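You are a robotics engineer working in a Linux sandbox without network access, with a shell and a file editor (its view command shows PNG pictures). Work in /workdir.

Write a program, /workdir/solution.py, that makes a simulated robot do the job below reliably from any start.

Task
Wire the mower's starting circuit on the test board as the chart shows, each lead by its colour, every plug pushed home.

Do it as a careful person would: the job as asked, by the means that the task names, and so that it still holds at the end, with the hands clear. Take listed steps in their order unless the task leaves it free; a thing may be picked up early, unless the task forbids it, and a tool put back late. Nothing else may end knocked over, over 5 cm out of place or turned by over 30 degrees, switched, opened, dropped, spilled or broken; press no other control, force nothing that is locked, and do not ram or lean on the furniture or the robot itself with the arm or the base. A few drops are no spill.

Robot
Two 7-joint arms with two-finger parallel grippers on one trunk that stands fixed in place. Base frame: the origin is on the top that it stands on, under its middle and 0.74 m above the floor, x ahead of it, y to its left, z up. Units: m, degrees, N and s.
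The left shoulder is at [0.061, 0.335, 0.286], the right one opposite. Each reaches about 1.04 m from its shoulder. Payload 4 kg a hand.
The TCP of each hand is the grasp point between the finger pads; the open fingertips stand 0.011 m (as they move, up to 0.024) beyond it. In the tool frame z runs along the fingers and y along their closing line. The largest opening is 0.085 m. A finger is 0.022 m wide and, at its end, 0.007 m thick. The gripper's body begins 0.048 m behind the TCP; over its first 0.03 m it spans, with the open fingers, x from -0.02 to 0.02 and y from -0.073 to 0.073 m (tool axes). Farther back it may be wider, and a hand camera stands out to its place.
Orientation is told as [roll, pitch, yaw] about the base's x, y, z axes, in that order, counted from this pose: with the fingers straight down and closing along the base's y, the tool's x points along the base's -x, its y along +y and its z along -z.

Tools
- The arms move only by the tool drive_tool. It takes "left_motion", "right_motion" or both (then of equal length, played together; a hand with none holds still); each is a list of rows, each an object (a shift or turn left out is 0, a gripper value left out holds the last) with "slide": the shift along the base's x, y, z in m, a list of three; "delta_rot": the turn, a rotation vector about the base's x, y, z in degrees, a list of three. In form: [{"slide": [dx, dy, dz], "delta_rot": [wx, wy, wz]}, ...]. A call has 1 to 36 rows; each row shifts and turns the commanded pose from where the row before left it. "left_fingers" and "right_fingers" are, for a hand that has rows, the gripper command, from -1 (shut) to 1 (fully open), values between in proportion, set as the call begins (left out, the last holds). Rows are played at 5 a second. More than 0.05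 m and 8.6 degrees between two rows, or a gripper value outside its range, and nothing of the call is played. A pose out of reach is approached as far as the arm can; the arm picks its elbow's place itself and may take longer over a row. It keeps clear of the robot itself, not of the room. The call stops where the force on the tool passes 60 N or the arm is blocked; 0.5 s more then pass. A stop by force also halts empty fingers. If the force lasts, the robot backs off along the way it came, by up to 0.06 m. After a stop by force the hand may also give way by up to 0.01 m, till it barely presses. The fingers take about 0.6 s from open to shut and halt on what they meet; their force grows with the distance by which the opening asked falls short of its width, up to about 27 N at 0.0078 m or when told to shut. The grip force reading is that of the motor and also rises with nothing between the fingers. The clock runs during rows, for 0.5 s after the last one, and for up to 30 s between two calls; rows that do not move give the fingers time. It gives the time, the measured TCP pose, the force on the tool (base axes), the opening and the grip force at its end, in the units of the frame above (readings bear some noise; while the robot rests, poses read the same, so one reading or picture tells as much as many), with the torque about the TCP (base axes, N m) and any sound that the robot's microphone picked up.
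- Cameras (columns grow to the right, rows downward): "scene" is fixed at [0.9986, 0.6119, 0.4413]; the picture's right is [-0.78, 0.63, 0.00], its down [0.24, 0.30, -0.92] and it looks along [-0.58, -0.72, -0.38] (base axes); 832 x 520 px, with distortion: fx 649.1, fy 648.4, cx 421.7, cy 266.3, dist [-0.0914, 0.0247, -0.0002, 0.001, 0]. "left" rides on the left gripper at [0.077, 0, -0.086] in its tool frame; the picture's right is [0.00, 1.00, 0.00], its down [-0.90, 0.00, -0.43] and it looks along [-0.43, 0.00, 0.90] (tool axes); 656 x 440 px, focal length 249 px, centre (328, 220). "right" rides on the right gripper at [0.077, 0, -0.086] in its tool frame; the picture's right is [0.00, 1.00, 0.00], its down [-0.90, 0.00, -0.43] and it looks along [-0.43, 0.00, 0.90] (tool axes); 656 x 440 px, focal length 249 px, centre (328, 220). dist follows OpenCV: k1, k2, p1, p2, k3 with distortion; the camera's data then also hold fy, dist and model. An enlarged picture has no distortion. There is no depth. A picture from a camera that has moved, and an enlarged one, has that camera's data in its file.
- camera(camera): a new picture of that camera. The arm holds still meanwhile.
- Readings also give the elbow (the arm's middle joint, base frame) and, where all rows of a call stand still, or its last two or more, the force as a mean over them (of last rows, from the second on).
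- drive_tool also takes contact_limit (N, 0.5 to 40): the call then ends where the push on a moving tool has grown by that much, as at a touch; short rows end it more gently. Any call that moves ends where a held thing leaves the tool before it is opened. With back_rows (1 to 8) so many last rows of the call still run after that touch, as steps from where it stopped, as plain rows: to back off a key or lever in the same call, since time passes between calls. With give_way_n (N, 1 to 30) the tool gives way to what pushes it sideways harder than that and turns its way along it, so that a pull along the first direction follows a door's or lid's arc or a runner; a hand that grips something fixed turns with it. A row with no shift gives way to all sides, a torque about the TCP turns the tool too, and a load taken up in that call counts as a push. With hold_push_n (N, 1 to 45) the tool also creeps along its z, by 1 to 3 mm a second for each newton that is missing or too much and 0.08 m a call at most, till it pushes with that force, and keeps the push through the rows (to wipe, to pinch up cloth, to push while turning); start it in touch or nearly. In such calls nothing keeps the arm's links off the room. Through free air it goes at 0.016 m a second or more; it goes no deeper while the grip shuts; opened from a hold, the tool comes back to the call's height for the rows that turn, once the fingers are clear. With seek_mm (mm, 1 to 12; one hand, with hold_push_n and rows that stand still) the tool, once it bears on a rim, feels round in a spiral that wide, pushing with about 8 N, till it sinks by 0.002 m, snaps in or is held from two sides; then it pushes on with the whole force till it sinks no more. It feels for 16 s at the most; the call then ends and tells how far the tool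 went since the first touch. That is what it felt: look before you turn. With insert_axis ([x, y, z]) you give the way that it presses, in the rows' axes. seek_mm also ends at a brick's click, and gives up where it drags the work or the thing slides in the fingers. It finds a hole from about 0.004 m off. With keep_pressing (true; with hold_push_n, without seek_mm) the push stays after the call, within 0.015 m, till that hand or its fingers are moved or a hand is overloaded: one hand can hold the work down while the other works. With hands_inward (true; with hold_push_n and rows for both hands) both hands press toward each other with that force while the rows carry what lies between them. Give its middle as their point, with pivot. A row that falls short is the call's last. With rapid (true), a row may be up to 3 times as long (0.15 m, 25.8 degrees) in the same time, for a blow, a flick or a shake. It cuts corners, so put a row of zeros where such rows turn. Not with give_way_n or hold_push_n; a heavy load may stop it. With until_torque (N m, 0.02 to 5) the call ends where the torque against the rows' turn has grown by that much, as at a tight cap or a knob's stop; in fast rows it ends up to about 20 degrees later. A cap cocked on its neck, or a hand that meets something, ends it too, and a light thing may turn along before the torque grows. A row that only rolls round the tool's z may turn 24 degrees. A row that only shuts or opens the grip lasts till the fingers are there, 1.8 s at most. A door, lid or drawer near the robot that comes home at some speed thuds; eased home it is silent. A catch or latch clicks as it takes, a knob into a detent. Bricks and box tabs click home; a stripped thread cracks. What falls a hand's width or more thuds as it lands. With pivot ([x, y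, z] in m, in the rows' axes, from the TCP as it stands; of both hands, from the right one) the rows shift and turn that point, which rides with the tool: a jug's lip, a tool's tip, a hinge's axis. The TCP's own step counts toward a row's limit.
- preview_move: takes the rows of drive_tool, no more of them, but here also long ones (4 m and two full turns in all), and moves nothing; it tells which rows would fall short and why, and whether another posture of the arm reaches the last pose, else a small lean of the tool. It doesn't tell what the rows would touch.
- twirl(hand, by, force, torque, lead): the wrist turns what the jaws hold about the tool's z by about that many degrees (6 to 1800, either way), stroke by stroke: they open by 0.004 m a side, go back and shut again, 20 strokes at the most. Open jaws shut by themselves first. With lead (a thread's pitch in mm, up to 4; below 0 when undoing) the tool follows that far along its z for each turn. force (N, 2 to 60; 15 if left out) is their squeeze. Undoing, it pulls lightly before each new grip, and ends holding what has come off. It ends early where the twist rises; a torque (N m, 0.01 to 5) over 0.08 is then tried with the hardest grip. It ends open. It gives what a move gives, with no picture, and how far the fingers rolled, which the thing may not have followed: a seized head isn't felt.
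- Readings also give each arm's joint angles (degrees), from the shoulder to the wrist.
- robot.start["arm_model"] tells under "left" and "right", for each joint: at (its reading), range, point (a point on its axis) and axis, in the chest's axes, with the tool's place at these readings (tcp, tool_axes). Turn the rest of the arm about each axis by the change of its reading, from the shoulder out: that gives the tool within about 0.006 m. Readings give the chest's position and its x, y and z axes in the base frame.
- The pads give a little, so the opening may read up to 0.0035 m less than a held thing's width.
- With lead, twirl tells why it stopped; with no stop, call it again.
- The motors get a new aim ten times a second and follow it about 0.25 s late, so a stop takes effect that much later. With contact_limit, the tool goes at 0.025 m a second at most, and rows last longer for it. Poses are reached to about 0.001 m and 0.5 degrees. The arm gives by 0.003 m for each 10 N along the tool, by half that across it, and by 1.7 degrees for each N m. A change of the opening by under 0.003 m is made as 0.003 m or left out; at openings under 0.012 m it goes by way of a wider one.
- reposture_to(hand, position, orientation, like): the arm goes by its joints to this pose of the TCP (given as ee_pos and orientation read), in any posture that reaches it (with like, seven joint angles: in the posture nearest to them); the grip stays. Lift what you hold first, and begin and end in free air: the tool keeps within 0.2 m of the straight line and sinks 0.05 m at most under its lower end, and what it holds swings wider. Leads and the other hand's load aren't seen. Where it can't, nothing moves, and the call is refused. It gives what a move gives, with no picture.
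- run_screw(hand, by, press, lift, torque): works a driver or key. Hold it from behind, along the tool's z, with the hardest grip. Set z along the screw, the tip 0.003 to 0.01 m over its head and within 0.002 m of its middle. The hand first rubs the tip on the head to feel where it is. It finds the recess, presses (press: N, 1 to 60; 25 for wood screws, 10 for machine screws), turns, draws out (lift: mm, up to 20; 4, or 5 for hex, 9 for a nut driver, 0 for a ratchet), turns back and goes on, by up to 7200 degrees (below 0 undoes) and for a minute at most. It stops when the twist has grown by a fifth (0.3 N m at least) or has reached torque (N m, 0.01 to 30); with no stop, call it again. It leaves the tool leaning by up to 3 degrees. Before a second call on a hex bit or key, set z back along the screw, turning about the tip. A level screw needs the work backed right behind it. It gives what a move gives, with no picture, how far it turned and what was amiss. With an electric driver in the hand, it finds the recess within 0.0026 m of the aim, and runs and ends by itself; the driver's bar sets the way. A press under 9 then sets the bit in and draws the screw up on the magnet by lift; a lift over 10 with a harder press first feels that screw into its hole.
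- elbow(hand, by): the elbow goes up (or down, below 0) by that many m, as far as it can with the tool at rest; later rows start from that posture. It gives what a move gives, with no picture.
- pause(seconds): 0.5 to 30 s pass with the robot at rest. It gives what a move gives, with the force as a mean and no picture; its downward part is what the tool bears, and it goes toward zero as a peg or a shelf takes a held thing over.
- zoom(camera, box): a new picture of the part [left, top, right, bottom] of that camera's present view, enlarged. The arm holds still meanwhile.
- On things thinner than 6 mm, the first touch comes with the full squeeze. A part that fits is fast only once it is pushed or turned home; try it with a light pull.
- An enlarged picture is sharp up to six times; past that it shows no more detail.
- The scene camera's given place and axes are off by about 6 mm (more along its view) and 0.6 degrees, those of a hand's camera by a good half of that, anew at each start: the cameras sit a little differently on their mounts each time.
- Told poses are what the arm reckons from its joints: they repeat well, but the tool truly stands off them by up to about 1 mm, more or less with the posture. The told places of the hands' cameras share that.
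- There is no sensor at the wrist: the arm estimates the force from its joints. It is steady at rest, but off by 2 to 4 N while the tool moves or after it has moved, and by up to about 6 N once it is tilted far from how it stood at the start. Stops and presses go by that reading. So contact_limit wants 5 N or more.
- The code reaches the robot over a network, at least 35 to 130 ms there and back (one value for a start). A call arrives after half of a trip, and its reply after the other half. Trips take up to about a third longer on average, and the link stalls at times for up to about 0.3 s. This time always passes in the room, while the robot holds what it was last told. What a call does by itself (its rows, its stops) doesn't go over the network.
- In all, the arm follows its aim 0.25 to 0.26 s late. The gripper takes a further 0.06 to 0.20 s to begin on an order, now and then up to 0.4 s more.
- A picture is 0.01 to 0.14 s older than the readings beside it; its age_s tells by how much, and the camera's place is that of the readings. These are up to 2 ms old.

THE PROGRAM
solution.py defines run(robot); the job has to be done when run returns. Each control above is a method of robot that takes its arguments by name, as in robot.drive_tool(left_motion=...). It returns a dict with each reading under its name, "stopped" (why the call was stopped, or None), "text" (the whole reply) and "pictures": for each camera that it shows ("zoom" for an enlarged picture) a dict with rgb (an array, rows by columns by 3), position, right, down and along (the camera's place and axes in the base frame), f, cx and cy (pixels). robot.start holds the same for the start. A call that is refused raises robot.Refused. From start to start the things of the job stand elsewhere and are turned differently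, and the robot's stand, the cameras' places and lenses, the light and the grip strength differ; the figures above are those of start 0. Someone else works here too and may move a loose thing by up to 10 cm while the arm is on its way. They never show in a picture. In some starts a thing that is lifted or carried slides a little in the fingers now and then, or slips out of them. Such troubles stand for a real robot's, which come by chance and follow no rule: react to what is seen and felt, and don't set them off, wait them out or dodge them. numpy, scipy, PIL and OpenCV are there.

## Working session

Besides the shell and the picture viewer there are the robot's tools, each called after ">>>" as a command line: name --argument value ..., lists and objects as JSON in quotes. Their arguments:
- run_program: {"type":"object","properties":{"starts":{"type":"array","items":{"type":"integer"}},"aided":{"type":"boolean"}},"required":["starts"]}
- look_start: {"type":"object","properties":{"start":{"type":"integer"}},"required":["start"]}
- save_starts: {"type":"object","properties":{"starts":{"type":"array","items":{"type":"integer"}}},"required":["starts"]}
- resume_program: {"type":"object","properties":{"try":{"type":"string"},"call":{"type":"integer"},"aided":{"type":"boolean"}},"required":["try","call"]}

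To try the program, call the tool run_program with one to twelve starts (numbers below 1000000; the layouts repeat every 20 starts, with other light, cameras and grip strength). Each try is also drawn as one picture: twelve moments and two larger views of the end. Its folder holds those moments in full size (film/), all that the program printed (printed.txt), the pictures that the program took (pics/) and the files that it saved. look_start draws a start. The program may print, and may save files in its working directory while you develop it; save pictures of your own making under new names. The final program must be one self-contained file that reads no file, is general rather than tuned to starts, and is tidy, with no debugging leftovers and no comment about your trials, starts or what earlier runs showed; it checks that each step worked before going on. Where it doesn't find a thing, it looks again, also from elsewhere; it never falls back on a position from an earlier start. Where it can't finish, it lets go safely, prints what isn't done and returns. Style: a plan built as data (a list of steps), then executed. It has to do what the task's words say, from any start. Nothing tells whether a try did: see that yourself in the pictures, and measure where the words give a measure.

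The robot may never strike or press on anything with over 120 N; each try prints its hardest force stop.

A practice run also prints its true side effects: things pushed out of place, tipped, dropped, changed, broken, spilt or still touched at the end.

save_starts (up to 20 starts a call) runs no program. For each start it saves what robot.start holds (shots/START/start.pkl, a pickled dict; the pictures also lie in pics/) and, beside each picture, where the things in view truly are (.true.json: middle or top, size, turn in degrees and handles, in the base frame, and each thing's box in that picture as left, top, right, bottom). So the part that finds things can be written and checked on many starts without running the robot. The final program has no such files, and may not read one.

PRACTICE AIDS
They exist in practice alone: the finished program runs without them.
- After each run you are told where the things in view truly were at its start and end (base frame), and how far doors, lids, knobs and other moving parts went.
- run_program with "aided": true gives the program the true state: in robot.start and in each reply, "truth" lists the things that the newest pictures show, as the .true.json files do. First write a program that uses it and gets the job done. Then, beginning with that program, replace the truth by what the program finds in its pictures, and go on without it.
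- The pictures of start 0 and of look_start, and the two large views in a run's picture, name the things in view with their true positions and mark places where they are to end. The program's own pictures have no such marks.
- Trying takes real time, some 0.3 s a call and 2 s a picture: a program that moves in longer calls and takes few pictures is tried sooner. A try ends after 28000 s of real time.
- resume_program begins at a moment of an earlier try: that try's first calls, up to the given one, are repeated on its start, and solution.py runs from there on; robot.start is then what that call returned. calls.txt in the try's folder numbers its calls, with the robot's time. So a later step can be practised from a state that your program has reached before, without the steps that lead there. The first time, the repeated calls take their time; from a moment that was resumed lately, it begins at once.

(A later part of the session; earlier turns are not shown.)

```bash
cd /workdir && cat src/e_plan.py
```

```text
# ---------------------------------------------------------------------------------------------
# Planning how to handle a plug. A state is eight numbers: the held plug's middle, its yaw, its
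# pitch (pin down) and the grip: the hand's lean over the cord; its roll, which is 0 with the camera
# toward the pin and pi with the camera toward the cord; and how far it is set back from the pin.
# A way is a row of states.
# ---------------------------------------------------------------------------------------------

UPRIGHT_GRIPS = np.r_[grid([41, 48], [0], [0]), grid([15, 23, 30, 37], [180], [0]),  # these reach a socket
                      [(15, 180, 7), (23, 180, 4.5), (30, 180, 3.5)]] * [DEG, DEG, 0.001]
LYING_GRIPS = np.r_[UPRIGHT_GRIPS, DEG * grid([-25, 0, 25], [0], [0]), DEG * grid([-40, -20, 0], [180], [0])]
PRESSING_GRIPS = DEG * np.r_[grid([20, 30, 45, 60], [180], [0]), grid([45, 60], [0], [0])]
PROUD = 0.007  # how high a plug stands in its socket before it is pushed home
HOVER = 0.012  # the pin's height over a socket while the camera lines it up
GRIPPED = 3  # a move's first states lead up to the plug; at this one it is gripped, at the next one lifted
Move = namedtuple("Move", "cost hand states joints")
NO_MOVE = Move(np.inf, None, None, None)


def plug_frames(states):
    return spin(2, states[..., 3]) @ spin(1, states[..., 4])


def tool_poses(states):
    """The tool's positions and rotations. The pads' lowest corners reach just past the plug's axis."""
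    frame, lean = plug_frames(states), states[..., 5]
    rotation = frame @ spin(1, -lean) @ DOWNWARD @ spin(2, states[..., 6])
    ahead = np.sign(lean) * (0.009 - PAD_HALF * np.cos(lean)) - states[..., 7]
    height = PAD_HALF * np.abs(np.sin(lean)) + 0.001 - PLUG_RADIUS
    tip = states[..., :3] + ahead[..., None] * frame[..., 0] + height[..., None] * frame[..., 2]
    return tip - rotation @ FINGERTIP, rotation


def state_of(plug):
    return np.r_[plug.middle, bearing(plug.axis), -np.arcsin(plug.axis[2]), 0, 0, 0]


def upright(hole):
    return np.r_[hole + UP * PLUG_FACE, 0, np.pi / 2, 0, 0, 0]


def stands_up(state):
    return state[4] > 60 * DEG


def moved(states, by):
    return states + np.concatenate([by, np.zeros(np.shape(by)[:-1] + (5,))], -1)


def raised(states, height):
    return moved(states, height * UP)


def tail(states):
    """Where the cord can begin to bend."""
    return states[..., :3] - 0.05 * plug_frames(states)[..., 0]


def carry(starts, ends, hanging):
    """Ways from each start to each end, turning either way where the turn is wide. They pass at several heights;
    with hanging, up over the lead's own middle, so high that it hangs free and then comes to lie behind the plug.
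    Gives the ways and, for each, which start and end it joins."""
    rises = [0.0] if hanging else [0.01, 0.04, 0.1]
    pairs = grid(np.arange(len(starts)), np.arange(len(ends)), np.arange(len(rises)), [0, 1])
    first, last = starts[pairs[:, 0]], ends[pairs[:, 1]].copy()
    turn = wrap(last[:, 3] - first[:, 3])
    turn -= 2 * np.pi * np.sign(turn) * pairs[:, 3]
    last[:, 3] = first[:, 3] + turn
    t = np.linspace(0, 1, 10 if hanging else 8)
    ways = first[:, None] + t[:, None] * (last - first)[:, None]
    if hanging:
        share = np.array([0, 0, 0, 0.1, 0.5, 0.9, 1, 1, 1, 1])
        behind = sum(np.array(backs)[:, None] * plug_frames(states[:, None])[..., :2, 0] for states, backs in (
            (first, [0, 0.06, 0.1, 0.1, 0.05, 0, 0, 0, 0, 0]), (last, [0, 0, 0, 0, 0.07, 0.14, 0.14, 0.1, 0.04, 0])))
        ways[:, 1:-1, 2] = [0.2, 0.32, 0.44, 0.48, 0.44, 0.32, 0.22, 0.12]
    else:
        share, behind = np.clip(1.3 * t - 0.15, 0, 1), 0
        level = np.maximum(first[:, 2], last[:, 2]) + np.take(rises, pairs[:, 2])
        ways[:, 1:-1, 2] = level[:, None]
        ways[:, 1, 2] = np.minimum(level, first[:, 2] + 0.09)
        ways[:, -2, 2] = np.where(last[:, 2] > first[:, 2], (level + last[:, 2]) / 2, level)
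    ways[..., :2] = first[:, None, :2] + share[:, None] * (last - first)[:, None, :2] - behind
    kept = (pairs[:, 3] == 0) | ((np.abs(turn) > np.pi) & (np.abs(turn) < 240 * DEG))
    return ways[kept], pairs[kept, 0], pairs[kept, 1]


def best_move(moves):
    return min([NO_MOVE, *moves], key=lambda move: move.cost)


class Planner:
    """Plans the moves of one plug of a lead, given the state of its other plug, if that is known.
    So that a move that failed isn't simply made again, those moves are shunned, and chance has a say by whim."""

    def __init__(self, rig, table, colour, length, partner, failed, whim):
        self.rig, self.room, self.table, self.colour = rig, rig.room, table, colour
        self.length, self.partner, self.failed, self.whim = length, partner, failed, whim
        self.anchored = partner is not None and stands_up(partner)

    def chance(self, count):
        return self.rig.random.uniform(0, self.whim, count)

    def shortfall(self, states):
        """By how much the cord is too short to reach to these states without pulling."""
        if self.partner is None:
            return np.full(states.shape[:-1], -1.0)
        return np.linalg.norm(tail(states) - tail(self.partner), axis=-1) + 0.11 - self.length

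    def aftermath(self, firsts, seconds, socket):
        """The cost of where a loose lead's second plug is dragged to as its first one goes into the socket.
        The nearer of the two is drawn round toward the socket; the farther one slides back after its cord."""
        hole, board = self.room.socket(socket), self.room.board
        away = (seconds[..., :3] - hole) * [1, 1, 0]
        distance = np.linalg.norm(away, axis=-1, keepdims=True)
        nearer = distance < np.linalg.norm(firsts[..., :2] - hole[:2], axis=-1, keepdims=True)
        slide = np.where(nearer, 0.09, np.clip(1.3 * (distance - 0.47 * self.length), 0.02, 0.15))
        slide = np.maximum(slide, distance + 0.1 - self.length) * unit(2 * unit(away) + ~nearer * heading(seconds[..., 3]))
        rest = relative(board, seconds[..., :3] - slide)
        gap, behind = box_distance(rest, *BOARD_BOXES[0][:2]), np.clip(-1 - rest[..., 0] / 0.06, 0, 1)
        over_a_part = hidden_by_board(board, hole + 0.005 * UP, hole + 0.005 * UP + away)
        return 12 * crowding(np.maximum(gap, 0), 0.07) + 8 * behind + 8 * over_a_part

    def rate(self, hand, ways, cost=0.0, start=None):
        """The ways' costs with the hand's, the arm's and the cord's share, and the joint angles along them."""
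        shortfall = self.shortfall(ways).max(1)
        cost = cost + (2 * crowding(0.02 - shortfall, 0.05) if self.anchored else 8 * np.maximum(shortfall, 0))
        position, rotation = tool_poses(ways)
        feasible = np.isfinite(cost)
        nearness = self.room.hand_cost(hand, position[feasible], rotation[feasible], hand_balls(OPEN))
        cost[feasible] += nearness.max(1) + nearness.mean(1)
        return self.rig.rate(hand, position, rotation, cost, start, 0.03)

    def pick(self, hand, ways, costs):
        """The best of these ways, which have these costs so far, as a move."""
        for move in self.failed:
            change = ways[:, -1] - move.states[-1]
            alike = (np.linalg.norm(change[:, :3], axis=1) < 0.03) & (np.abs(wrap(change[:, 3])) < 20 * DEG)
            costs = costs + alike * (move.hand == hand) * (1 + (np.abs(change[:, 5:7]).sum(1) < DEG))
        costs, joints = self.rate(hand, ways, costs, self.rig.joints(hand))
        return Move(costs.min(), hand, ways[costs.argmin()], joints[costs.argmin()])

    def approach(self, states):
        """Ways up to a plug: to one that stands, along the fingers; to one that lies, by two places that give
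        the camera a clear sight of it, then over it and down."""
        if stands_up(states[0]):
            back = np.array([0.06, 0.055, 0.03, 0])[:, None] * tool_poses(states)[1][:, None, :, 2]
            return moved(states[:, None], np.outer([0.06, 0.01, 0, 0], UP) - back)
        aside = heading(states[:, 3] + np.pi / 2)
        aside *= 0.035 * np.sign((aside[:, :2] * (states[:, :2] - self.room.board[:2])).sum(1))[:, None]
        over = moved(states, 0.065 * UP - 0.0175 * (1 + np.cos(states[:, 6:7])) * heading(states[:, 3]))
        return np.stack([moved(over, aside), over, raised(states, 0.04), states], 1)

    def carry_cost(self, ways):
        """The cost of twisting the cord, of passing close over the board and of dragging a loose plug up to it."""
        inner, last = ways[:, 1:-1], ways[:, -1]
        ends = inner[..., None, :3] + np.outer([0, PLUG_TIP], [1, 0, 0]) @ transposed(plug_frames(inner))
        clearance = (self.room.low_things(ends) - [PLUG_RADIUS, 0.002]).min((1, 2))
        lifted = (ways[..., 2].max(1) - last[:, 2]) * (stands_up(last.T) & (not self.anchored))
        return 0.15 * (last[:, 3] - ways[:, 0, 3]) ** 2 + 2 * crowding(clearance - 0.005, 0.03 if self.anchored else 0.02) + 20 * lifted

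    def grips(self, hand, state, grips, count, seating=False):
        """The best few states of the hand at the plug in this state, their own costs and their whole costs.
        With seating, the hand brings the plug there; else it comes to take it."""
        turns = np.arange(24) * 15 * DEG if stands_up(state) else span(14 * DEG, 7 * DEG)
        turn = np.tile(turns, len(grips))
        states = np.c_[state[:5] + np.outer(turn, np.eye(5)[3]), np.repeat(grips, len(turns), 0)]
        costs = self.chance(len(states)) + 0.6 * (states[:, 7] > 0)
        if not stands_up(state):
            costs += 8 * turn ** 2 + 0.3 * np.abs(states[:, 5])
        elif self.partner is not None:  # the cord should leave away from the hand
            costs += 0.8 * np.maximum(np.cos(turn - bearing(self.partner[:3] - state[:3])) + 0.2, 0) ** 2
        ways = np.stack([raised(states, 0.05), states], 1) if seating else self.approach(states)
        totals = self.rate(hand, ways, costs)[0]
        best = cheapest(totals, count)
        return states[best], costs[best], totals[best]

    def seats(self, hand, socket, grip, count):
        return self.grips(hand, raised(upright(self.room.socket(socket)), PROUD), [grip], count, seating=True)

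    def best_way(self, hand, starts, ends, drop, cost=0.0, hanging=False):
        """The best move that takes the plug at one of the starts and brings it down by drop to one of the ends."""
        (starts, start_costs), (ends, end_costs) = starts[:2], ends[:2]
        if not len(starts) or not len(ends):
            return NO_MOVE
        ways, first, last = carry(raised(starts, 0.04), raised(ends, drop), hanging)
        costs = cost + start_costs[first] + end_costs[last] + self.carry_cost(ways)
        ways = np.concatenate([self.approach(starts[first]), ways, raised(ways[:, -1:], -drop)], 1)
        return self.pick(hand, ways, costs)

    def to_socket(self, state, socket):
        """The best move of the plug from this state straight into the socket."""
        moves, drop = [], PLUG_TIP - PLUG_FACE - PROUD + HOVER + 0.015 * self.anchored
        for hand in HANDS:
            for grip in UPRIGHT_GRIPS:
                starts = self.grips(hand, state, [grip], 2)
                if len(starts[0]):
                    cost = 3 * (grip[0] - 30 * DEG) ** 2  # a level hand pushes poorly
                    moves.append(self.best_way(hand, starts, self.seats(hand, socket, grip, 10), drop, cost))
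        return best_move(moves)

    def to_standing(self, socket, height=2 * PROUD, turn=0.0):
        """The best move of an empty hand up to the plug in this socket, that high on it, and round it by turn."""
        moves = []
        for hand in HANDS:
            states, costs, _ = self.grips(hand, raised(upright(self.room.socket(socket)), height), PRESSING_GRIPS, 30)
            if len(states):
                ways = np.concatenate([self.approach(states), states[:, None] + turn * np.eye(8)[3]], 1)
                reach = np.linalg.norm(states[0, :3] - self.rig.arms[hand].shoulder)
                costs += 2 * (states[:, 5] - 55 * DEG) ** 2 + 10 * max(reach - 0.7, 0)  # a stretched arm pushes weakly
                moves.append(self.pick(hand, ways, costs))
        return best_move(moves)

    def onward(self, spots, socket):
        """For each spot, the cost of going on from there into the socket, also if the plug turns a little."""
        costs = np.full(len(spots), np.inf)
        for hand in HANDS:
            for grip in UPRIGHT_GRIPS:
                seat = self.seats(hand, socket, grip, 1)[2]
                if len(seat):
                    gripped = np.c_[spots[:, :5], np.tile(grip, (len(spots), 1))][:, None]
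                    gripped = gripped + np.outer([-12 * DEG, 0, 12 * DEG], np.eye(8)[3])
                    costs = np.minimum(costs, self.rate(hand, gripped)[0] + seat)
        return costs

    def bare_spots(self, yaws):
        """States of the plug on bare table, with these yaws."""
        places = placed(self.room.board, grid(span(0.2, 0.02), span(0.6, 0.02), [PLUG_RADIUS]))
        places = places[self.table.free_round(places, self.colour) > 0.02]
        return np.c_[np.repeat(places, len(yaws), 0), np.tile(grid(yaws, [0], [0], [0], [0]), (len(places), 1))]

    def room_along(self, spots, distances):
        """How far the table is bare round the plug's line, at these distances ahead of it."""
        points = spots[:, None, :3] + np.array(distances)[:, None] * heading(spots[:, 3:4])
        return self.table.free_round(points, self.colour).min(1)

    def cramping(self, spots):
        return 2 * crowding(self.room_along(spots, [-0.04, -0.015, 0.015]) - 0.012, 0.035)

    def spots_at_ease(self, state, socket):
        """Spots for the free plug of an anchored lead, with its cord at ease, and their costs up to the socket."""
        spots = self.bare_spots(np.arange(24) * 15 * DEG)
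        slant = np.abs(wrap(spots[:, 3] - bearing(spots[:, :3] - self.partner[:3])))
        turn = slant if stands_up(state) else np.abs(wrap(spots[:, 3] - state[3]))  # a cord undoes a wide turn
        costs = 2 * np.minimum(slant, turn) ** 2 + 0.25 * turn ** 4 + 2 * np.linalg.norm(spots[:, :3] - state[:3], axis=1)
        shortfall = self.shortfall(spots)
        costs += 10 * np.abs(shortfall + 0.02) + crowding(0.005 - shortfall, 0.01) + self.cramping(spots)
        best = cheapest(costs, 1000)
        return spots[best], costs[best] + self.onward(spots[best], socket)

    def spots_nearby(self, state, sockets):
        """Spots to which a loose lead can be shifted by this plug, its other one going most of the way with it,
        and their costs up to the first socket."""
        spots = self.bare_spots(state[3] + span(15 * DEG, 15 * DEG))
        mates = self.partner + (spots - state) * [0.75, 0.75, 0, 1, 0, 0, 0, 0]
        shifts, turns = (spots - state)[:, :3], (spots - state)[:, 3]
        pushes = np.maximum(shifts @ np.c_[-heading(state[3]), unit((self.partner - state)[:3])], 0)  # a cord wants pulling
        costs = 12 * np.linalg.norm(shifts, axis=1) + 25 * pushes.sum(1) + 4 * turns ** 2
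        costs += sum(self.cramping(states) + 5 * crowding(self.table.inland(states[:, :3]) - 0.02, 0.06) for states in (spots, mates))
        totals = np.full(len(spots), np.inf)
        for firsts, seconds in (spots, mates), (mates, spots):
            for socket in sockets:
                so_far = costs + self.aftermath(firsts, seconds, socket)
                best = cheapest(np.where(so_far + 1 < totals.min(), so_far, np.inf), 150)
                totals[best] = np.minimum(totals[best], so_far[best] + self.onward(firsts[best], socket))
        return spots, totals

    def to_spot(self, state, sockets, handles=()):
        """The best move of the plug to a spot from where its lead goes well into these free sockets.
        Handles are states of pieces of its cord; if there are any, it is towed by one of them."""
        spots, costs = self.spots_at_ease(state, sockets[0]) if self.anchored else self.spots_nearby(state, sockets)
        if not handles:
            return self.lay(state, spots, costs)
        moves, turns = [], plug_frames(spots) @ plug_frames(state).T
        for handle in handles:
            ends = spots + np.c_[turns @ (handle - state)[:3], np.tile((handle - state)[3:], (len(spots), 1))]
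            moves.append(self.lay(handle, ends, costs + wrap(spots[:, 3] - state[3]) ** 2 + 20 * np.linalg.norm((handle - state)[:3])))
        return best_move(moves)

    def lay_out(self, state, sockets):
        """The best move that lifts the whole lead by this plug and lays it out on bare table."""
        spots = self.bare_spots(np.arange(24) * 15 * DEG)
        far_ends = moved(spots, -0.72 * self.length * heading(spots[:, 3])) + np.pi * np.eye(8)[3]
        costs = 6 * crowding(self.room_along(spots, np.linspace(-0.24, 0.03, 10)) - 0.01, 0.07)
        costs += 60 * np.maximum(-0.02 - relative(self.room.board, far_ends[:, :3])[:, 0], 0)
        best = cheapest(costs, 1500)
        spots, far_ends, costs = spots[best], far_ends[best], costs[best]
        onward = [np.minimum(self.onward(spots, socket), 8) + self.aftermath(spots, far_ends, socket) for socket in sockets]
        return self.lay(state, spots, costs + 0.5 * np.min(onward, 0), hanging=True)

    def lay(self, state, spots, costs, hanging=False):
        """The best move of the plug from this state to one of the spots, which have these costs."""
        best, left, moves = [], costs + self.chance(len(costs)), []
        while len(best) < 40 and np.isfinite(left).any():  # the cheapest spots that differ from one another
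            best.append(left.argmin())
            change = spots - spots[best[-1]]
            left[(np.linalg.norm(change[:, :2], axis=1) < 0.03) & (np.abs(wrap(change[:, 3])) < 25 * DEG)] = np.inf
        for hand in HANDS if best else ():
            starts = self.grips(hand, state, UPRIGHT_GRIPS if stands_up(state) else LYING_GRIPS, 8)
            for start, cost in zip(*starts[:2]):
                ends = np.c_[spots[best, :5], np.tile(start[5:], (len(best), 1))]
                few = cheapest(self.rate(hand, ends[:, None], costs[best])[0], 8)
                moves.append(self.best_way(hand, (start[None], cost[None]), (ends[few], costs[best][few]), 0.04, 0, hanging))
        return best_move(moves)
```

```bash
cd /workdir && cat src/a_model.py src/c_arm.py
```

```text
"""Wire the mower's starting circuit as its chart shows.

The leads lie flat and the sockets face up. A plug is therefore taken with the hand leaning over its
cord, stood upright by tipping the hand the other way, lined up by the hand's camera and pushed in
till it snaps. Where the arm can't lean like that, the plug is first laid down in a better place.
Lengths are in metres, angles in radians, unless a name says otherwise.
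"""
import copy
from collections import Counter, namedtuple
from contextlib import contextmanager
from functools import partial

import cv2
import numpy as np
from scipy.ndimage import distance_transform_edt, map_coordinates
from scipy.optimize import least_squares
from scipy.spatial.transform import Rotation

DEG = np.pi / 180
UP = np.array([0.0, 0.0, 1.0])
HANDS = ("left", "right")

# ---------------------------------------------------------------------------------------------
# The things. Board frame: origin under the plate's middle, x to its front, y toward the solenoid.
# ---------------------------------------------------------------------------------------------

BOARD_BOXES = [  # least corner, greatest corner, material
    ((-0.105, -0.210, 0.000), (0.105, 0.210, 0.012), "wood"),
    ((-0.080, -0.193, 0.012), (-0.009, -0.079, 0.098), "dark"),
    ((-0.077, 0.030, 0.012), (-0.025, 0.168, 0.072), "brass"),
    ((0.031, -0.193, 0.012), (0.085, -0.067, 0.052), "grey"),
    ((0.031, -0.016, 0.012), (0.085, 0.072, 0.052), "dark"),
    ((0.028, 0.072, 0.012), (0.088, 0.174, 0.074), "dark"),
    ((0.040, 0.174, 0.024), (0.076, 0.196, 0.061), "dark"),
]
SOCKETS = {
    "battery -": (-0.0521, -0.1698, 0.098), "battery +": (-0.0521, -0.1018, 0.098),
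    "solenoid COIL": (-0.0567, 0.053, 0.072), "solenoid IN": (-0.0567, 0.099, 0.072),
    "solenoid OUT": (-0.0567, 0.145, 0.072),
    "switch LIGHTS": (0.0528, -0.1309, 0.052), "switch START": (0.0528, -0.0889, 0.052),
    "motor -": (0.053, 0.0059, 0.052), "motor +": (0.053, 0.0519, 0.052),
}
RING_RADIUS, BUSHING_RADIUS = 0.0073, 0.003  # round each socket's hole
LABEL_OFFSET = (0.023, 0.0, 0.00025)  # from a socket to the middle of its white label
LABEL_HALF = (0.0071, 0.0181)

# The chart is a leaning panel; places on it are (across from its middle, up from its foot).
CHART_HALF_WIDTH, CHART_HEIGHT, CHART_DEPTH, CHART_SLOPE = 0.21, 0.30, 0.193, 62 * DEG
CHART_TERMINALS = {
    "battery -": (-0.1595, 0.174), "battery +": (-0.0885, 0.174),
    "solenoid COIL": (0.072, 0.180), "solenoid IN": (0.120, 0.180), "solenoid OUT": (0.168, 0.180),
    "switch LIGHTS": (-0.120, 0.087), "switch START": (-0.076, 0.087),
    "motor -": (0.0235, 0.087), "motor +": (0.072, 0.087),
}
CHART_FRAMES = [(-0.184, 0.157, -0.0645, 0.240), (0.047, 0.163, 0.193, 0.246),
                (-0.186, 0.019, -0.055, 0.104), (0.001, 0.019, 0.095, 0.104)]
CHART_TEXTS = [(-0.185, 0.278, 0.185, 0.292), (-0.177, 0.219, -0.072, 0.234), (0.057, 0.224, 0.183, 0.241),
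               (0.054, 0.196, 0.186, 0.208), (-0.180, 0.025, -0.062, 0.039), (0.006, 0.029, 0.088, 0.036),
               (-0.139, 0.060, -0.058, 0.068), (-0.172, 0.200, -0.146, 0.205), (0.011, 0.068, 0.037, 0.073)]

COLOURS = ("yellow", "red", "blue", "black")  # in this order the fewest leads get in the hand's way
PLUG_RADIUS, PLUG_FACE, PLUG_TIP = 0.006, 0.015, 0.029  # its face and its pin's tip, from its middle
OPEN, WIDE = 0.022, 0.085  # the fingers' opening for taking a plug, and their widest
LEAD_SPARE = 0.19  # a lead is this much longer than the way between its sockets


class Trouble(Exception):
    """A step didn't work out; the message says how."""


class Stuck(Trouble):
    """A plug can't be found, or can't be handled where it is."""


class Snagged(Trouble):
    """Something has stopped an arm."""


class Askew(Trouble):
    """Seen from close by, a plug doesn't lie as the move to it supposes."""

    def __init__(self, plug):
        super().__init__("its plug lies askew")
        self.plug = plug


# ---------------------------------------------------------------------------------------------
# Geometry
# ---------------------------------------------------------------------------------------------

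def unit(v):
    return v / (np.linalg.norm(v, axis=-1, keepdims=True) + 1e-12)


def wrap(angle):
    return (angle + np.pi) % (2 * np.pi) - np.pi


def heading(angle):
    return np.stack([np.cos(angle), np.sin(angle), np.zeros_like(angle)], -1)


def bearing(v):
    return np.arctan2(v[..., 1], v[..., 0])


def spin(axis, angle):
    """Rotation matrices about the coordinate axis 0, 1 or 2."""
    angle = np.asarray(angle, float)
    i, j = (axis + 1) % 3, (axis + 2) % 3
    m = np.zeros(angle.shape + (3, 3))
    m[..., axis, axis] = 1
    m[..., i, i] = m[..., j, j] = np.cos(angle)
    m[..., j, i] = np.sin(angle)
    m[..., i, j] = -np.sin(angle)
    return m


def turned(rotation, v):
    return (rotation @ np.asarray(v, float)[..., None])[..., 0]


def transposed(rotation):
    return np.swapaxes(rotation, -1, -2)


def grid(*axes):
    """Every combination of the values, a row each."""
    return np.stack(np.meshgrid(*axes, indexing="ij"), -1).reshape(-1, len(axes))


def span(half, step):
    n = int(round(half / step))
    return np.arange(-n, n + 1) * step


def placed(pose, points):
    """Points of a thing that stands at pose (x, y, yaw), in the base frame; poses may be many."""
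    pose = np.asarray(pose, float)
    shift = np.concatenate([pose[..., :2], np.zeros_like(pose[..., :1])], -1)
    moved = np.asarray(points, float) @ transposed(spin(2, pose[..., 2]))
    return moved + (shift[..., None, :] if pose.ndim > 1 else shift)


def relative(pose, points):
    return (points - [pose[0], pose[1], 0]) @ spin(2, pose[2])


def box_distance(points, low, high):
    outside = np.maximum(np.subtract(low, points), np.subtract(points, high))
    return np.linalg.norm(np.maximum(outside, 0), axis=-1) + np.minimum(outside.max(-1), 0)


def segment_distance(points, a, b):
    t = np.clip((points - a) @ (b - a) / ((b - a) @ (b - a) + 1e-12), 0, 1)
    return np.linalg.norm(points - a - t[..., None] * (b - a), axis=-1)


def hidden_by_board(board, eye, points):
    """Which of the points the board's parts hide from the eye."""
    eye, points = relative(board, eye), relative(board, points)
    way = points - eye
    way = np.where(np.abs(way) < 1e-9, 1e-9, way)
    hidden = np.zeros(points.shape[:-1], bool)
    for low, high, _ in BOARD_BOXES:
        a, b = (low - eye) / way, (high - eye) / way
        enter, leave = np.minimum(a, b).max(-1), np.maximum(a, b).min(-1)
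        hidden |= (enter < leave) & (enter < 0.995) & (leave > 0)
    return hidden


def on_chart(across, up):
    """Places on the chart's panel in the chart's frame (origin at the middle of its foot, x to its front)."""
    across, up = np.broadcast_arrays(across, up)
    return np.stack([-up * np.cos(CHART_SLOPE), across, up * np.sin(CHART_SLOPE)], -1)


# ---------------------------------------------------------------------------------------------
# The arms and the room they move in
# ---------------------------------------------------------------------------------------------

SWIVELS = span(75 * DEG, 15 * DEG)  # the elbow's places round the line from shoulder to wrist
JOINT_WEIGHTS = np.array([1.0, 1.0, 0.7, 1.0, 0.5, 0.7, 0.3])
REST = np.radians([70, 15, 0, 70, 0, 95, 0])  # high up and out to the arm's own side
FINGERTIP, PAD_HALF = np.array([0.0, 0.0, 0.024]), 0.011
DOWNWARD = np.diag([1.0, -1.0, -1.0])  # the tool's axes with the fingers down and the camera toward x


def hand_balls(opening):
    """Balls that fill the hand, as rows of x, y, z and radius in the tool's frame."""
    gap = opening / 2
    paired = [(0.007, gap + 0.004, 0.019, 0.005), (-0.007, gap + 0.004, 0.019, 0.005),
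              (0, gap + 0.003, 0.003, 0.012), (0, gap + 0.004, -0.012, 0.013), (0, gap + 0.016, -0.032, 0.019),
              (0, 0.049, -0.058, 0.02), (0, 0.051, -0.08, 0.02), (0, 0.02, -0.07, 0.025), (0, 0.02, -0.095, 0.027),
              (0.057, 0.03, -0.158, 0.026)]
    single = [(-0.043, 0, -0.095, 0.02), (-0.043, 0, -0.115, 0.02), (0.05, 0, -0.11, 0.02), (0.081, 0, -0.102, 0.023),
              (0.057, 0, -0.158, 0.026), (0, 0, -0.125, 0.044), (0, 0, -0.16, 0.048), (0, 0, -0.21, 0.052),
              (0, 0, -0.26, 0.052), (0, 0, -0.31, 0.056)]
    return np.concatenate([paired, np.multiply(paired, [1, -1, 1, 1]), single])


def carried(position, rotation, points):
    """Points of the tool's frame in the base frame, for one or many poses of the tool."""
    return position[..., None, :] + points @ transposed(rotation)


def crowding(clearance, wanted):
    """The cost of having less clearance than wanted; none at all is ruled out."""
    return np.where(clearance < 0, np.inf, (np.maximum(wanted - clearance, 0) / wanted) ** 2)


def cheapest(costs, count):
    """The indices of the few least costs that are finite."""
    order = np.argsort(costs)[:count]
    return order[np.isfinite(costs[order])]


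class Arm:
    """An arm's joints, from the robot's own model."""

    def __init__(self, start, hand):
        model, chest, middle = start["arm_model"][hand], np.array(start["chest axes"]), start["chest position"]
        self.at, self.limits = np.radians(model["at"]), np.radians(model["range"]).T
        self.limits[0, 3] = 12 * DEG  # an arm stretched further can't be steered
        self.pivots, self.axes = model["point"] @ chest + middle, unit(model["axis"] @ chest)
        self.tcp, self.tool = model["tcp"] @ chest + middle, (model["tool_axes"] @ chest).T
        tcp, _, pivots, axes = self.forward(np.zeros(7))
        self.signs = np.sign(axes.sum(1))
        self.shoulder = np.r_[pivots[0, :2], pivots[1, 2]]
        self.upper, self.fore, self.wrist = np.diff(np.r_[pivots[1::2, 2], tcp[2]])
        self.offsets = np.diff(pivots[[0, 2, 4], 1])
        self.rest = REST * self.signs * [np.sign(self.shoulder[1]), 1, 1, 1, 1, 1, 1]

    def forward(self, joints):
        """The tool's position and rotation and the joints' pivots and axes at these joint angles."""
        rotation, shift, pivots, axes = np.eye(3), np.zeros(joints.shape[:-1] + (3,)), [], []
        for i in range(7):
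            pivots.append(rotation @ self.pivots[i] + shift)
            axes.append(rotation @ self.axes[i] + 0 * shift)
            turn = Rotation.from_rotvec(np.reshape(joints[..., i] - self.at[i], (-1, 1)) * self.axes[i])
            rotation = rotation @ turn.as_matrix().reshape(joints.shape[:-1] + (3, 3))
            shift = pivots[-1] - rotation @ self.pivots[i]
        return rotation @ self.tcp + shift, rotation @ self.tool, np.stack(pivots, -2), np.stack(axes, -2)

    def postures(self, position, rotation):
        """For each tool pose, the joint angles, elbow and wrist for every swivel and both flips of the wrist."""
        aim = way = (position - self.wrist * rotation[..., 2] - self.shoulder)[..., None, :]
        for _ in range(3):
            reach = np.linalg.norm(way, axis=-1, keepdims=True)
            along = way / reach
            above = unit(UP - along * along[..., 2:])
            outward = np.cos(SWIVELS)[:, None] * above + np.sin(SWIVELS)[:, None] * np.cross(along, above)
            cosine = np.clip((self.upper ** 2 + reach ** 2 - self.fore ** 2) / (2 * self.upper * reach), -1, 1)
            upper = cosine * along + np.sqrt(1 - cosine ** 2) * outward
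            side = np.where((upper * aim)[..., :2].sum(-1) < 0, -1, 1)
            angles = [bearing(upper * side[..., None]), side * np.arccos(np.clip(upper[..., 2], -1, 1))]
            first = spin(2, angles[0]) @ spin(1, angles[1])
            fore = turned(transposed(first), unit(way - self.upper * upper))
            angles += [bearing(fore), np.arccos(fore[..., 2])]
            second = first @ spin(2, angles[2]) @ spin(1, angles[3])
            way = aim - self.offsets[0] * first[..., 1] - self.offsets[1] * second[..., 1]
        rest = transposed(second) @ (rotation * [-1, -1, 1])[..., None, :, :]
        angles += [bearing(rest[..., 2]), np.arccos(np.clip(rest[..., 2, 2], -1, 1)),
                   np.arctan2(rest[..., 2, 1], -rest[..., 2, 0])]
        joints = np.stack(angles, -1)
        flipped = wrap(joints * [1, 1, 1, 1, 1, -1, 1] + [0, 0, 0, 0, np.pi, 0, np.pi])
        joints = np.concatenate([joints, flipped], -2) * self.signs
        return joints, self.shoulder + self.upper * upper, self.shoulder + aim

    def strain(self, joints):
        """The cost of joint angles near their limits."""
        margin = np.minimum(joints - self.limits[0], self.limits[1] - joints)
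        return crowding(margin - 3 * DEG, 15 * DEG).sum(-1)

    def capsules(self, joints):
        """The arm above its shoulder as capsules: one end, the other, radius."""
        tcp, _, pivots, _ = self.forward(joints)
        return [(pivots[1], pivots[3], 0.06), (pivots[3], pivots[5], 0.06), (pivots[5], tcp, 0.1)]


class Room:
    """What the arms have to keep clear of."""

    def __init__(self, arms):
        self.board = self.chart = None
        self.plugged = set()  # the sockets that hold a plug
        self.posts = [(arm.shoulder * [1, 1, 0], arm.shoulder, 0.05) for arm in arms.values()]
        self.posts += [(np.zeros(3), np.array([-0.2, 0, 1.0]), 0.035), (np.zeros(3), np.array([0.04, 0, 0.08]), 0.05)]
        self.arms = {hand: arm.capsules(arm.rest) for hand, arm in arms.items()}

    def socket(self, name):
        return placed(self.board, SOCKETS[name])

    def tall_things(self, points, hand, own_base=True):
        """The distance from the robot's other parts, from the chart and from the unseen room behind the robot."""
        posts = [post for name, post in zip(HANDS + (None, None), self.posts) if own_base or name != hand]
        posts += self.arms[other(hand)]
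        distance = np.min([segment_distance(points, a, b) - radius for a, b, radius in posts], 0)
        distance = np.minimum(distance, box_distance(points, (-9, -9, -9), (-0.07, 9, 0.27)))
        if self.chart is not None:
            local = relative(self.chart, points)
            top = CHART_HEIGHT * np.sin(CHART_SLOPE)
            body = box_distance(local, (-CHART_DEPTH, -CHART_HALF_WIDTH, -9), (0, CHART_HALF_WIDTH, top))
            face = local[..., 0] * np.sin(CHART_SLOPE) + local[..., 2] * np.cos(CHART_SLOPE)
            distance = np.minimum(distance, np.maximum(body, face) - 0.005)
        return distance

    def in_sight(self, view, hand, points):
        """Which of the points the picture shows with neither the board, the chart nor the robot before them."""
        seen = view.shows(points)
        shown = points[seen]
        sights = shown + np.array([0, 0.04, 0.1, 0.2, 0.35, 0.5, 0.65])[:, None, None] * (view.eye - shown)
        seen[seen] = ~hidden_by_board(self.board, view.eye, shown) & (self.tall_things(sights, hand) > 0).all(0)
        return seen

    def low_things(self, points):
        """The distance from the board and the plugs in it, with the rise of their cords."""
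        distance = np.full(points.shape[:-1], 0.05)
        if self.board is not None:
            local = relative(self.board, points)
            near = (np.abs(local) < [0.2, 0.3, 0.26]).all(-1)
            local = local[near]
            distances = [box_distance(local, low, high) for low, high, _ in BOARD_BOXES]
            for name in self.plugged:
                foot = np.array(SOCKETS[name])
                distances.append(segment_distance(local, foot, foot + UP * 0.055) - 0.007)
            distance[near] = np.minimum(np.min(distances, 0), 0.05)
        return distance

    def hand_cost(self, hand, position, rotation, balls, wanted=0.015):
        """The cost of the hand's nearness to things, at each of the tool's poses."""
        centres, radii = carried(position, rotation, balls[:, :3]), balls[:, 3]
        low = np.minimum(self.low_things(centres), np.where(radii > 0.015, centres[..., 2], 1)) - radii
        low = np.where(low + radii < 0.05, low, 1)
        tall = self.tall_things(centres, hand) - radii
        return crowding(low.min(-1), wanted) + crowding(tall.min(-1), 0.04)

    def link_cost(self, hand, shoulder, elbow, wrist):
        """The cost of the upper arm's and the forearm's nearness to things."""
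        points = [shoulder + t * (elbow - shoulder) for t in (0.6, 1.0)]
        points += [elbow + t * (wrist - elbow) for t in (0.25, 0.5, 0.75)]
        points = np.stack(points, -2)
        clearance = np.minimum(self.tall_things(points, hand, own_base=False), points[..., 2] - 0.15)
        return crowding(clearance.min(-1) - 0.055, 0.05)


def other(hand):
    return HANDS[1 - HANDS.index(hand)]
```

```bash
cd /workdir && cat src/d_rig.py src/g_run.py
```

```text
# ---------------------------------------------------------------------------------------------
# Moving and looking
# ---------------------------------------------------------------------------------------------

class Rig:
    """The robot, with what it last told and what is known of its cameras and its room."""

    def __init__(self, robot):
        self.robot, self.told = robot, dict(robot.start)
        self.arms = {hand: Arm(robot.start, hand) for hand in HANDS}
        self.room = Room(self.arms)
        self.mounts = {hand: np.zeros(6) for hand in HANDS}
        self.random = np.random.default_rng(0)
        self.sounds = Counter()  # what the microphone has picked up: plugs snap home and pop out
        self.lenses = {}  # each hand's camera, placed in the tool's frame
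        for hand in HANDS:
            picture, (position, rotation) = robot.start["pictures"][hand], self.pose(hand)
            self.lenses[hand] = {**picture, "position": (picture["position"] - position) @ rotation,
                                 **{name: picture[name] @ rotation for name in ("right", "down", "along")}}

    def call(self, name, **arguments):
        try:
            reply = getattr(self.robot, name)(**arguments)
        except self.robot.Refused as refusal:
            raise Trouble(f"{name} was refused: {refusal}") from refusal
        self.told.update(reply)
        self.sounds.update(sound for sound in ("snap", "pop") if sound in str(reply.get("heard")))
        return reply

    def pose(self, hand):
        turn = Rotation.from_euler("xyz", self.told[f"{hand}_orientation"], degrees=True)
        return np.array(self.told[f"{hand}_ee_pos"]), turn.as_matrix() * [-1, 1, -1]

    def joints(self, hand):
        return np.radians(self.told[f"{hand}_joint angles"])

    def opening(self, hand):
        return self.told[f"{hand}_opening"]

    def force(self, hand):
        return np.array(self.told[f"{hand}_ft_force"])

    # ---- straight moves ----

    def drive(self, hand, poses, step=0.02, opening=None, **options):
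        """Moves the tool straight through these poses, by at most step a row."""
        (position, rotation), rows = self.pose(hand), []
        for goal, aim in poses:
            shift, turn = goal - position, Rotation.from_matrix(aim @ rotation.T).as_rotvec(degrees=True)
            count = int(max(np.linalg.norm(shift) / step, np.linalg.norm(turn) / 7)) + 1
            rows += [{"slide": (shift / count).tolist(), "delta_rot": (turn / count).tolist()}] * count
            position, rotation = goal, aim
        if opening is not None:
            options[f"{hand}_fingers"] = opening / 0.0425 - 1
        for first in range(0, len(rows), 36):
            reply = self.call("drive_tool", **{f"{hand}_motion": rows[first:first + 36]}, **options)
            if reply["stopped"]:
                break
        return reply

    def settle(self, hand, pose):
        """Brings the tool to this pose from above, and makes good what it then misses by."""
        position, rotation = pose
        stopped = self.drive(hand, [(position + 0.002 * UP, rotation), pose], step=0.004, contact_limit=14)["stopped"]
        for _ in range(2):
            if not stopped and np.linalg.norm(self.pose(hand)[0] - position) > 0.0006:
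                self.drive(hand, [pose])
        note("   settle mm", 1000 * (self.pose(hand)[0] - position), stopped or "")

    def shift(self, hand, by, **options):
        position, rotation = self.pose(hand)
        return self.drive(hand, [(position + by, rotation)], **options)

    def nudge(self, hand, by):
        """Shifts the tool's aim, which may lie inside what it presses on, and waits for the force to settle.
        Tells whether the arm was stopped, which puts its aim back where the tool is."""
        count = min(int(np.linalg.norm(by) / 0.0015) + 1, 33)
        rows = [{"slide": (by / count).tolist()}] * count + [{}] * 3
        return bool(self.call("drive_tool", **{f"{hand}_motion": rows})["stopped"])

    def set_fingers(self, hand, opening):
        return self.call("drive_tool", **{f"{hand}_motion": [{}] * 3, f"{hand}_fingers": opening / 0.0425 - 1})

    def shake_off(self, hand):
        """Turns the fingers down and opens them wide, so that a lead that has caught on them slides off."""
        position, rotation = self.pose(hand)
        down = Rotation.align_vectors(-UP, rotation[:, 2])[0].as_matrix() @ rotation
        for height in (0.0, 0.03, 0.06, 0.1):
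            place = position + (rotation - down) @ FINGERTIP + height * UP
            if place[2] > 0.08 and self.room.hand_cost(hand, place, down, hand_balls(WIDE)) < 0.5:
                self.drive(hand, [(position + height * UP, rotation)], contact_limit=12)
                self.drive(hand, [(place, down)], contact_limit=12)
                self.set_fingers(hand, WIDE)
                break
        self.shift(hand, 0.06 * UP, contact_limit=12)
        self.set_fingers(hand, OPEN)

    # ---- moves by the joints ----

    def hop(self, hand, joints):
        """A short move by the joints."""
        position, rotation, _, _ = self.arms[hand].forward(joints)
        orientation = Rotation.from_matrix(rotation * [-1, 1, -1]).as_euler("xyz", degrees=True)
        reply = self.call("reposture_to", hand=hand, position=position.tolist(), orientation=orientation.tolist(),
                          like=np.degrees(joints).tolist())
        if reply["stopped"]:
            raise Snagged(f"the {hand} arm was held up on its way")
        if np.linalg.norm(self.pose(hand)[0] - position) > 0.01:
            raise Trouble(f"the {hand} arm didn't get there")

    def travel(self, hand, goal):
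        """Takes the empty hand to these joint angles by a way that keeps high and clear of things."""
        arm, start, room = self.arms[hand], self.joints(hand), copy.copy(self.room)
        if np.abs(goal - start).max() < DEG:
            return
        room.arms = {name: self.arms[name].capsules(self.joints(name)) for name in HANDS}
        balls, times = hand_balls(self.opening(hand)), np.linspace(0, 1, 51)
        straight, bulge = start + times[:, None] * (goal - start), np.interp(times, [0, 0.12, 0.88, 1], [0, 1, 1, 0])

        def costs(detours):
            ways = straight + bulge[:, None] * detours[:, None]
            position, rotation, pivots, _ = arm.forward(ways)
            lowest = (carried(position, rotation, balls[:, :3])[..., 2] - balls[:, 3]).min(-1)
            cost = room.hand_cost(hand, position, rotation, balls, 0.03) + 0.2 * arm.strain(ways)
            cost += room.link_cost(hand, arm.shoulder, pivots[..., 3, :], pivots[..., 5, :])
            cost += (np.maximum(0.26 - lowest, 0) / 0.12) ** 2  # the cords arch that high
            cost = np.where(np.cumprod(np.isinf(cost), 1), 3, np.minimum(cost, 1e4))  # a tight start may be left
            return cost.mean(1) + 0.3 * np.linalg.norm(detours, axis=1) + 0.1 * detours.any(1)

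        detours = self.random.normal(size=(90, 7)) * self.random.uniform(0, 0.6, (90, 1))
        detours[:5] = np.outer([0, 0.1, 0.2, 0.35, 0.5], [0, -1, 0, 0, 0, 0.5, 0])
        for spread in (0.15, 0.06, 0):
            cost = costs(detours)
            best = detours[np.argsort(cost)[:4]]
            detours = np.r_[best, np.repeat(best, 10, 0) + self.random.normal(size=(40, 7)) * spread]
        if cost.min() > 100:
            raise Trouble(f"no clear way for the {hand} arm")
        way = straight + bulge[:, None] * best[0]
        corners = way[[0, 6, 44, 50]] if best[0].any() else way[[0, 50]]
        stops = [start]
        for a, b in zip(corners, corners[1:]):
            count = int(np.max(np.abs(b - a) * [1, 1, 1, 1, 0.8, 0.8, 0.4]) / (40 * DEG)) + 1
            stops += list(np.linspace(a, b, count + 1)[1:])
        for last, joints in zip(stops, stops[1:]):
            try:
                self.hop(hand, joints)
            except Snagged:
                self.hop(hand, last)
                self.shake_off(hand)
                raise

    def park(self, hand):
        if np.abs(self.joints(hand) - self.arms[hand].rest).max() > 10 * DEG:
            self.travel(hand, self.arms[hand].rest)

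    def go(self, hand, goal):
        """Brings this hand to the joint angles, with the other one out of its way."""
        self.park(other(hand))
        self.travel(hand, goal)

    def rate(self, hand, position, rotation, cost, start=None, effort=0.0):
        """For ways of the tool (poses along the second axis) with costs so far: their costs with the
        arm's share, and the joint angles along each. effort weighs the move from start to the first pose."""
        arm, chosen = self.arms[hand], np.isfinite(cost)
        cost, result = cost.copy(), np.zeros(position.shape[:2] + (7,))
        if not chosen.any():
            return cost, result
        joints, elbow, wrist = arm.postures(position[chosen], rotation[chosen])
        toll = arm.strain(joints) + np.tile(self.room.link_cost(hand, arm.shoulder, elbow, wrist) + 0.3 * SWIVELS ** 2, 2)
        toll /= np.sqrt(position.shape[1])
        total, links = toll[:, 0], []
        if start is not None:
            total = total + effort * np.linalg.norm((joints[:, 0] - start) * JOINT_WEIGHTS, axis=-1)
        for k in range(1, position.shape[1]):
            change = joints[:, k, :, None] - joints[:, k - 1, None]
            steps = total[:, None] + 0.5 * ((change * JOINT_WEIGHTS) ** 2).sum(-1)
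            steps[np.abs(change).max(-1) > 70 * DEG] = np.inf
            links.append(steps.argmin(-1))
            total = steps.min(-1) + toll[:, k]
        rows, picks = np.arange(len(total)), [total.argmin(1)]
        for link in links[::-1]:
            picks.insert(0, link[rows, picks[0]])
        cost[chosen] += total.min(1)
        result[chosen] = joints[rows[:, None], np.arange(len(picks)), np.array(picks).T]
        return cost, result

    # ---- pictures ----

    def lens_shows(self, hand, points):
        """Which of the points the hand's camera would show now."""
        (position, rotation), lens = self.pose(hand), View(self.lenses[hand], self.mounts[hand])
        lens.cover_with(hand_balls(self.opening(hand)))
        return lens.shows((points - position) @ rotation)

    def picture(self, hand, points=None, margin=0.0):
        """A picture from the hand's camera; with points, one enlarged on them and a margin in metres."""
        if points is None:
            picture = self.call("camera", camera=hand)["pictures"][hand]
        else:
            position, rotation = self.pose(hand)
            lens, local = View(self.lenses[hand], self.mounts[hand]), (np.atleast_2d(points) - position) @ rotation
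            pixels = np.clip(lens.project(local), 0, lens.size)
            margin = margin * lens.focal[0] / np.linalg.norm(local.mean(0) - lens.eye)
            size = lens.size * np.clip(((np.ptp(pixels, axis=0) + 2 * margin) / lens.size).max(), 1 / 6, 1)
            corner = np.clip((pixels.min(0) + pixels.max(0) - size) / 2, 0, lens.size - size)
            picture = self.call("zoom", camera=hand, box=np.r_[corner, corner + size].tolist())["pictures"]["zoom"]
        (position, rotation), lens = self.pose(hand), self.lenses[hand]  # the camera is placed as the tool is told
        picture = {**picture, "position": position + rotation @ lens["position"],
                   **{name: rotation @ lens[name] for name in ("right", "down", "along")}}
        view, balls = View(picture, self.mounts[hand]), hand_balls(self.opening(hand))
        balls[:, :3] = carried(position, rotation, balls[:, :3])
        links = self.room.posts + [link for name in HANDS for link in self.arms[name].capsules(self.joints(name))[:2]]
        view.cover_with(np.concatenate([balls] + [np.linspace([*a, r], [*b, r], 16) for a, b, r in links]))
        return view

    def look_at(self, points, distance, hands=HANDS, toward=UP, unlike=()):
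        """Puts a hand's camera where it sees the points from about that far and from that side, turned
        well away from the rotations in unlike. Tells which hand."""
        slants = np.r_[[[0, 0]], grid(np.radians([15, 30, 45]), np.arange(8) * 45 * DEG)]
        slant, side, roll = np.c_[np.repeat(slants, 12, 0), np.tile(np.arange(12) * 30 * DEG, len(slants))].T
        facing = spin(2, bearing(toward)) @ spin(1, np.arccos(toward[2])) @ spin(2, side) @ spin(1, slant)
        rotation = facing @ spin(2, roll - side) @ spin(1, -10 * DEG) @ DOWNWARD  # the fingers hide the picture's foot
        eyes = points.mean(0) + distance * facing[..., 2]
        base = 2.5 * slant ** 2
        if self.room.board is not None:
            base += 4 * np.array([hidden_by_board(self.room.board, eye, points).mean() for eye in eyes])
        for earlier in unlike:
            base += 3 * np.maximum(1.5 - Rotation.from_matrix(rotation @ earlier.T).magnitude(), 0)
        sights, options = points + np.linspace(0.15, 0.9, 8)[:, None, None, None] * (eyes[:, None] - points), []
        for hand in hands:
            lens, balls = View(self.lenses[hand], self.mounts[hand]), hand_balls(self.opening(hand))
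            position = eyes - turned(rotation, lens.eye)
            pixels = lens.project((points - position[:, None]) @ rotation)
            cost = base + 4 * np.mean(~lens.inside(pixels, 8) | (pixels[..., 1] > 0.54 * lens.size[1]), 1)
            hidden = (self.room.tall_things(sights, hand) < 0.012).any(0)
            cost += 5 * hidden.mean(1)
            cost += self.room.hand_cost(hand, position, rotation, balls, 0.04)
            cost += (np.maximum(0.2 - position[:, 2], 0) / 0.05) ** 2
            cost, joints = self.rate(hand, position[:, None], rotation[:, None], cost, self.joints(hand), 0.25)
            for i in cheapest(cost, 60):
                own = [segment_distance(sights[:, i], a, b) < r + 0.012 for a, b, r in self.arms[hand].capsules(joints[i, 0])[:2]]
                options.append((cost[i] + 5 * np.mean(np.any(own, (0, 1)) & ~hidden[i]), hand, joints[i, 0]))
        if not options:
            raise Trouble("no arm can look there")
        _, hand, joints = min(options, key=lambda option: option[0])
        self.go(hand, joints)
        return hand




# ---------------------------------------------------------------------------------------------
# The plan
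# ---------------------------------------------------------------------------------------------

Step = namedtuple("Step", "what action arguments vital", defaults=((), False))
PREPARATION = [
    Step("raise the hands", Job.raise_hands),
    Step("find the board", Job.find_board, vital=True),
    Step("read the chart", Job.study_chart, vital=True),
    *[Step(f"calibrate the {hand} camera", Job.calibrate_camera, (hand,), True) for hand in HANDS],
    Step("survey the table", Job.survey_table, vital=True),
]
ROUND = [  # a step that finds its work done does nothing
    *[Step(f"wire the {colour} lead", Job.wire, (colour,)) for colour in COLOURS],
    *[Step(f"keep the cords off the {hand} arm", Job.dress, (hand,)) for hand in HANDS],
    Step("inspect the plugs", Job.inspect),
]
PLAN = PREPARATION + 3 * ROUND
ENDING = [Step("park the hands", Job.park, vital=True), Step("report", Job.report)]


def perform(job, step):
    """Does the step, a vital one in up to three goes. Tells whether the plan can go on."""
    for _ in range(3 if step.vital else 1):
        try:
            step.action(job, *step.arguments)
            return True
        except Exception as error:
            print(f"Couldn't {step.what}: {error}")
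    return not step.vital


def run(robot):
    job = Job(robot)
    for step in PLAN:
        if not perform(job, step):
            break
    for step in ENDING:
        perform(job, step)
```

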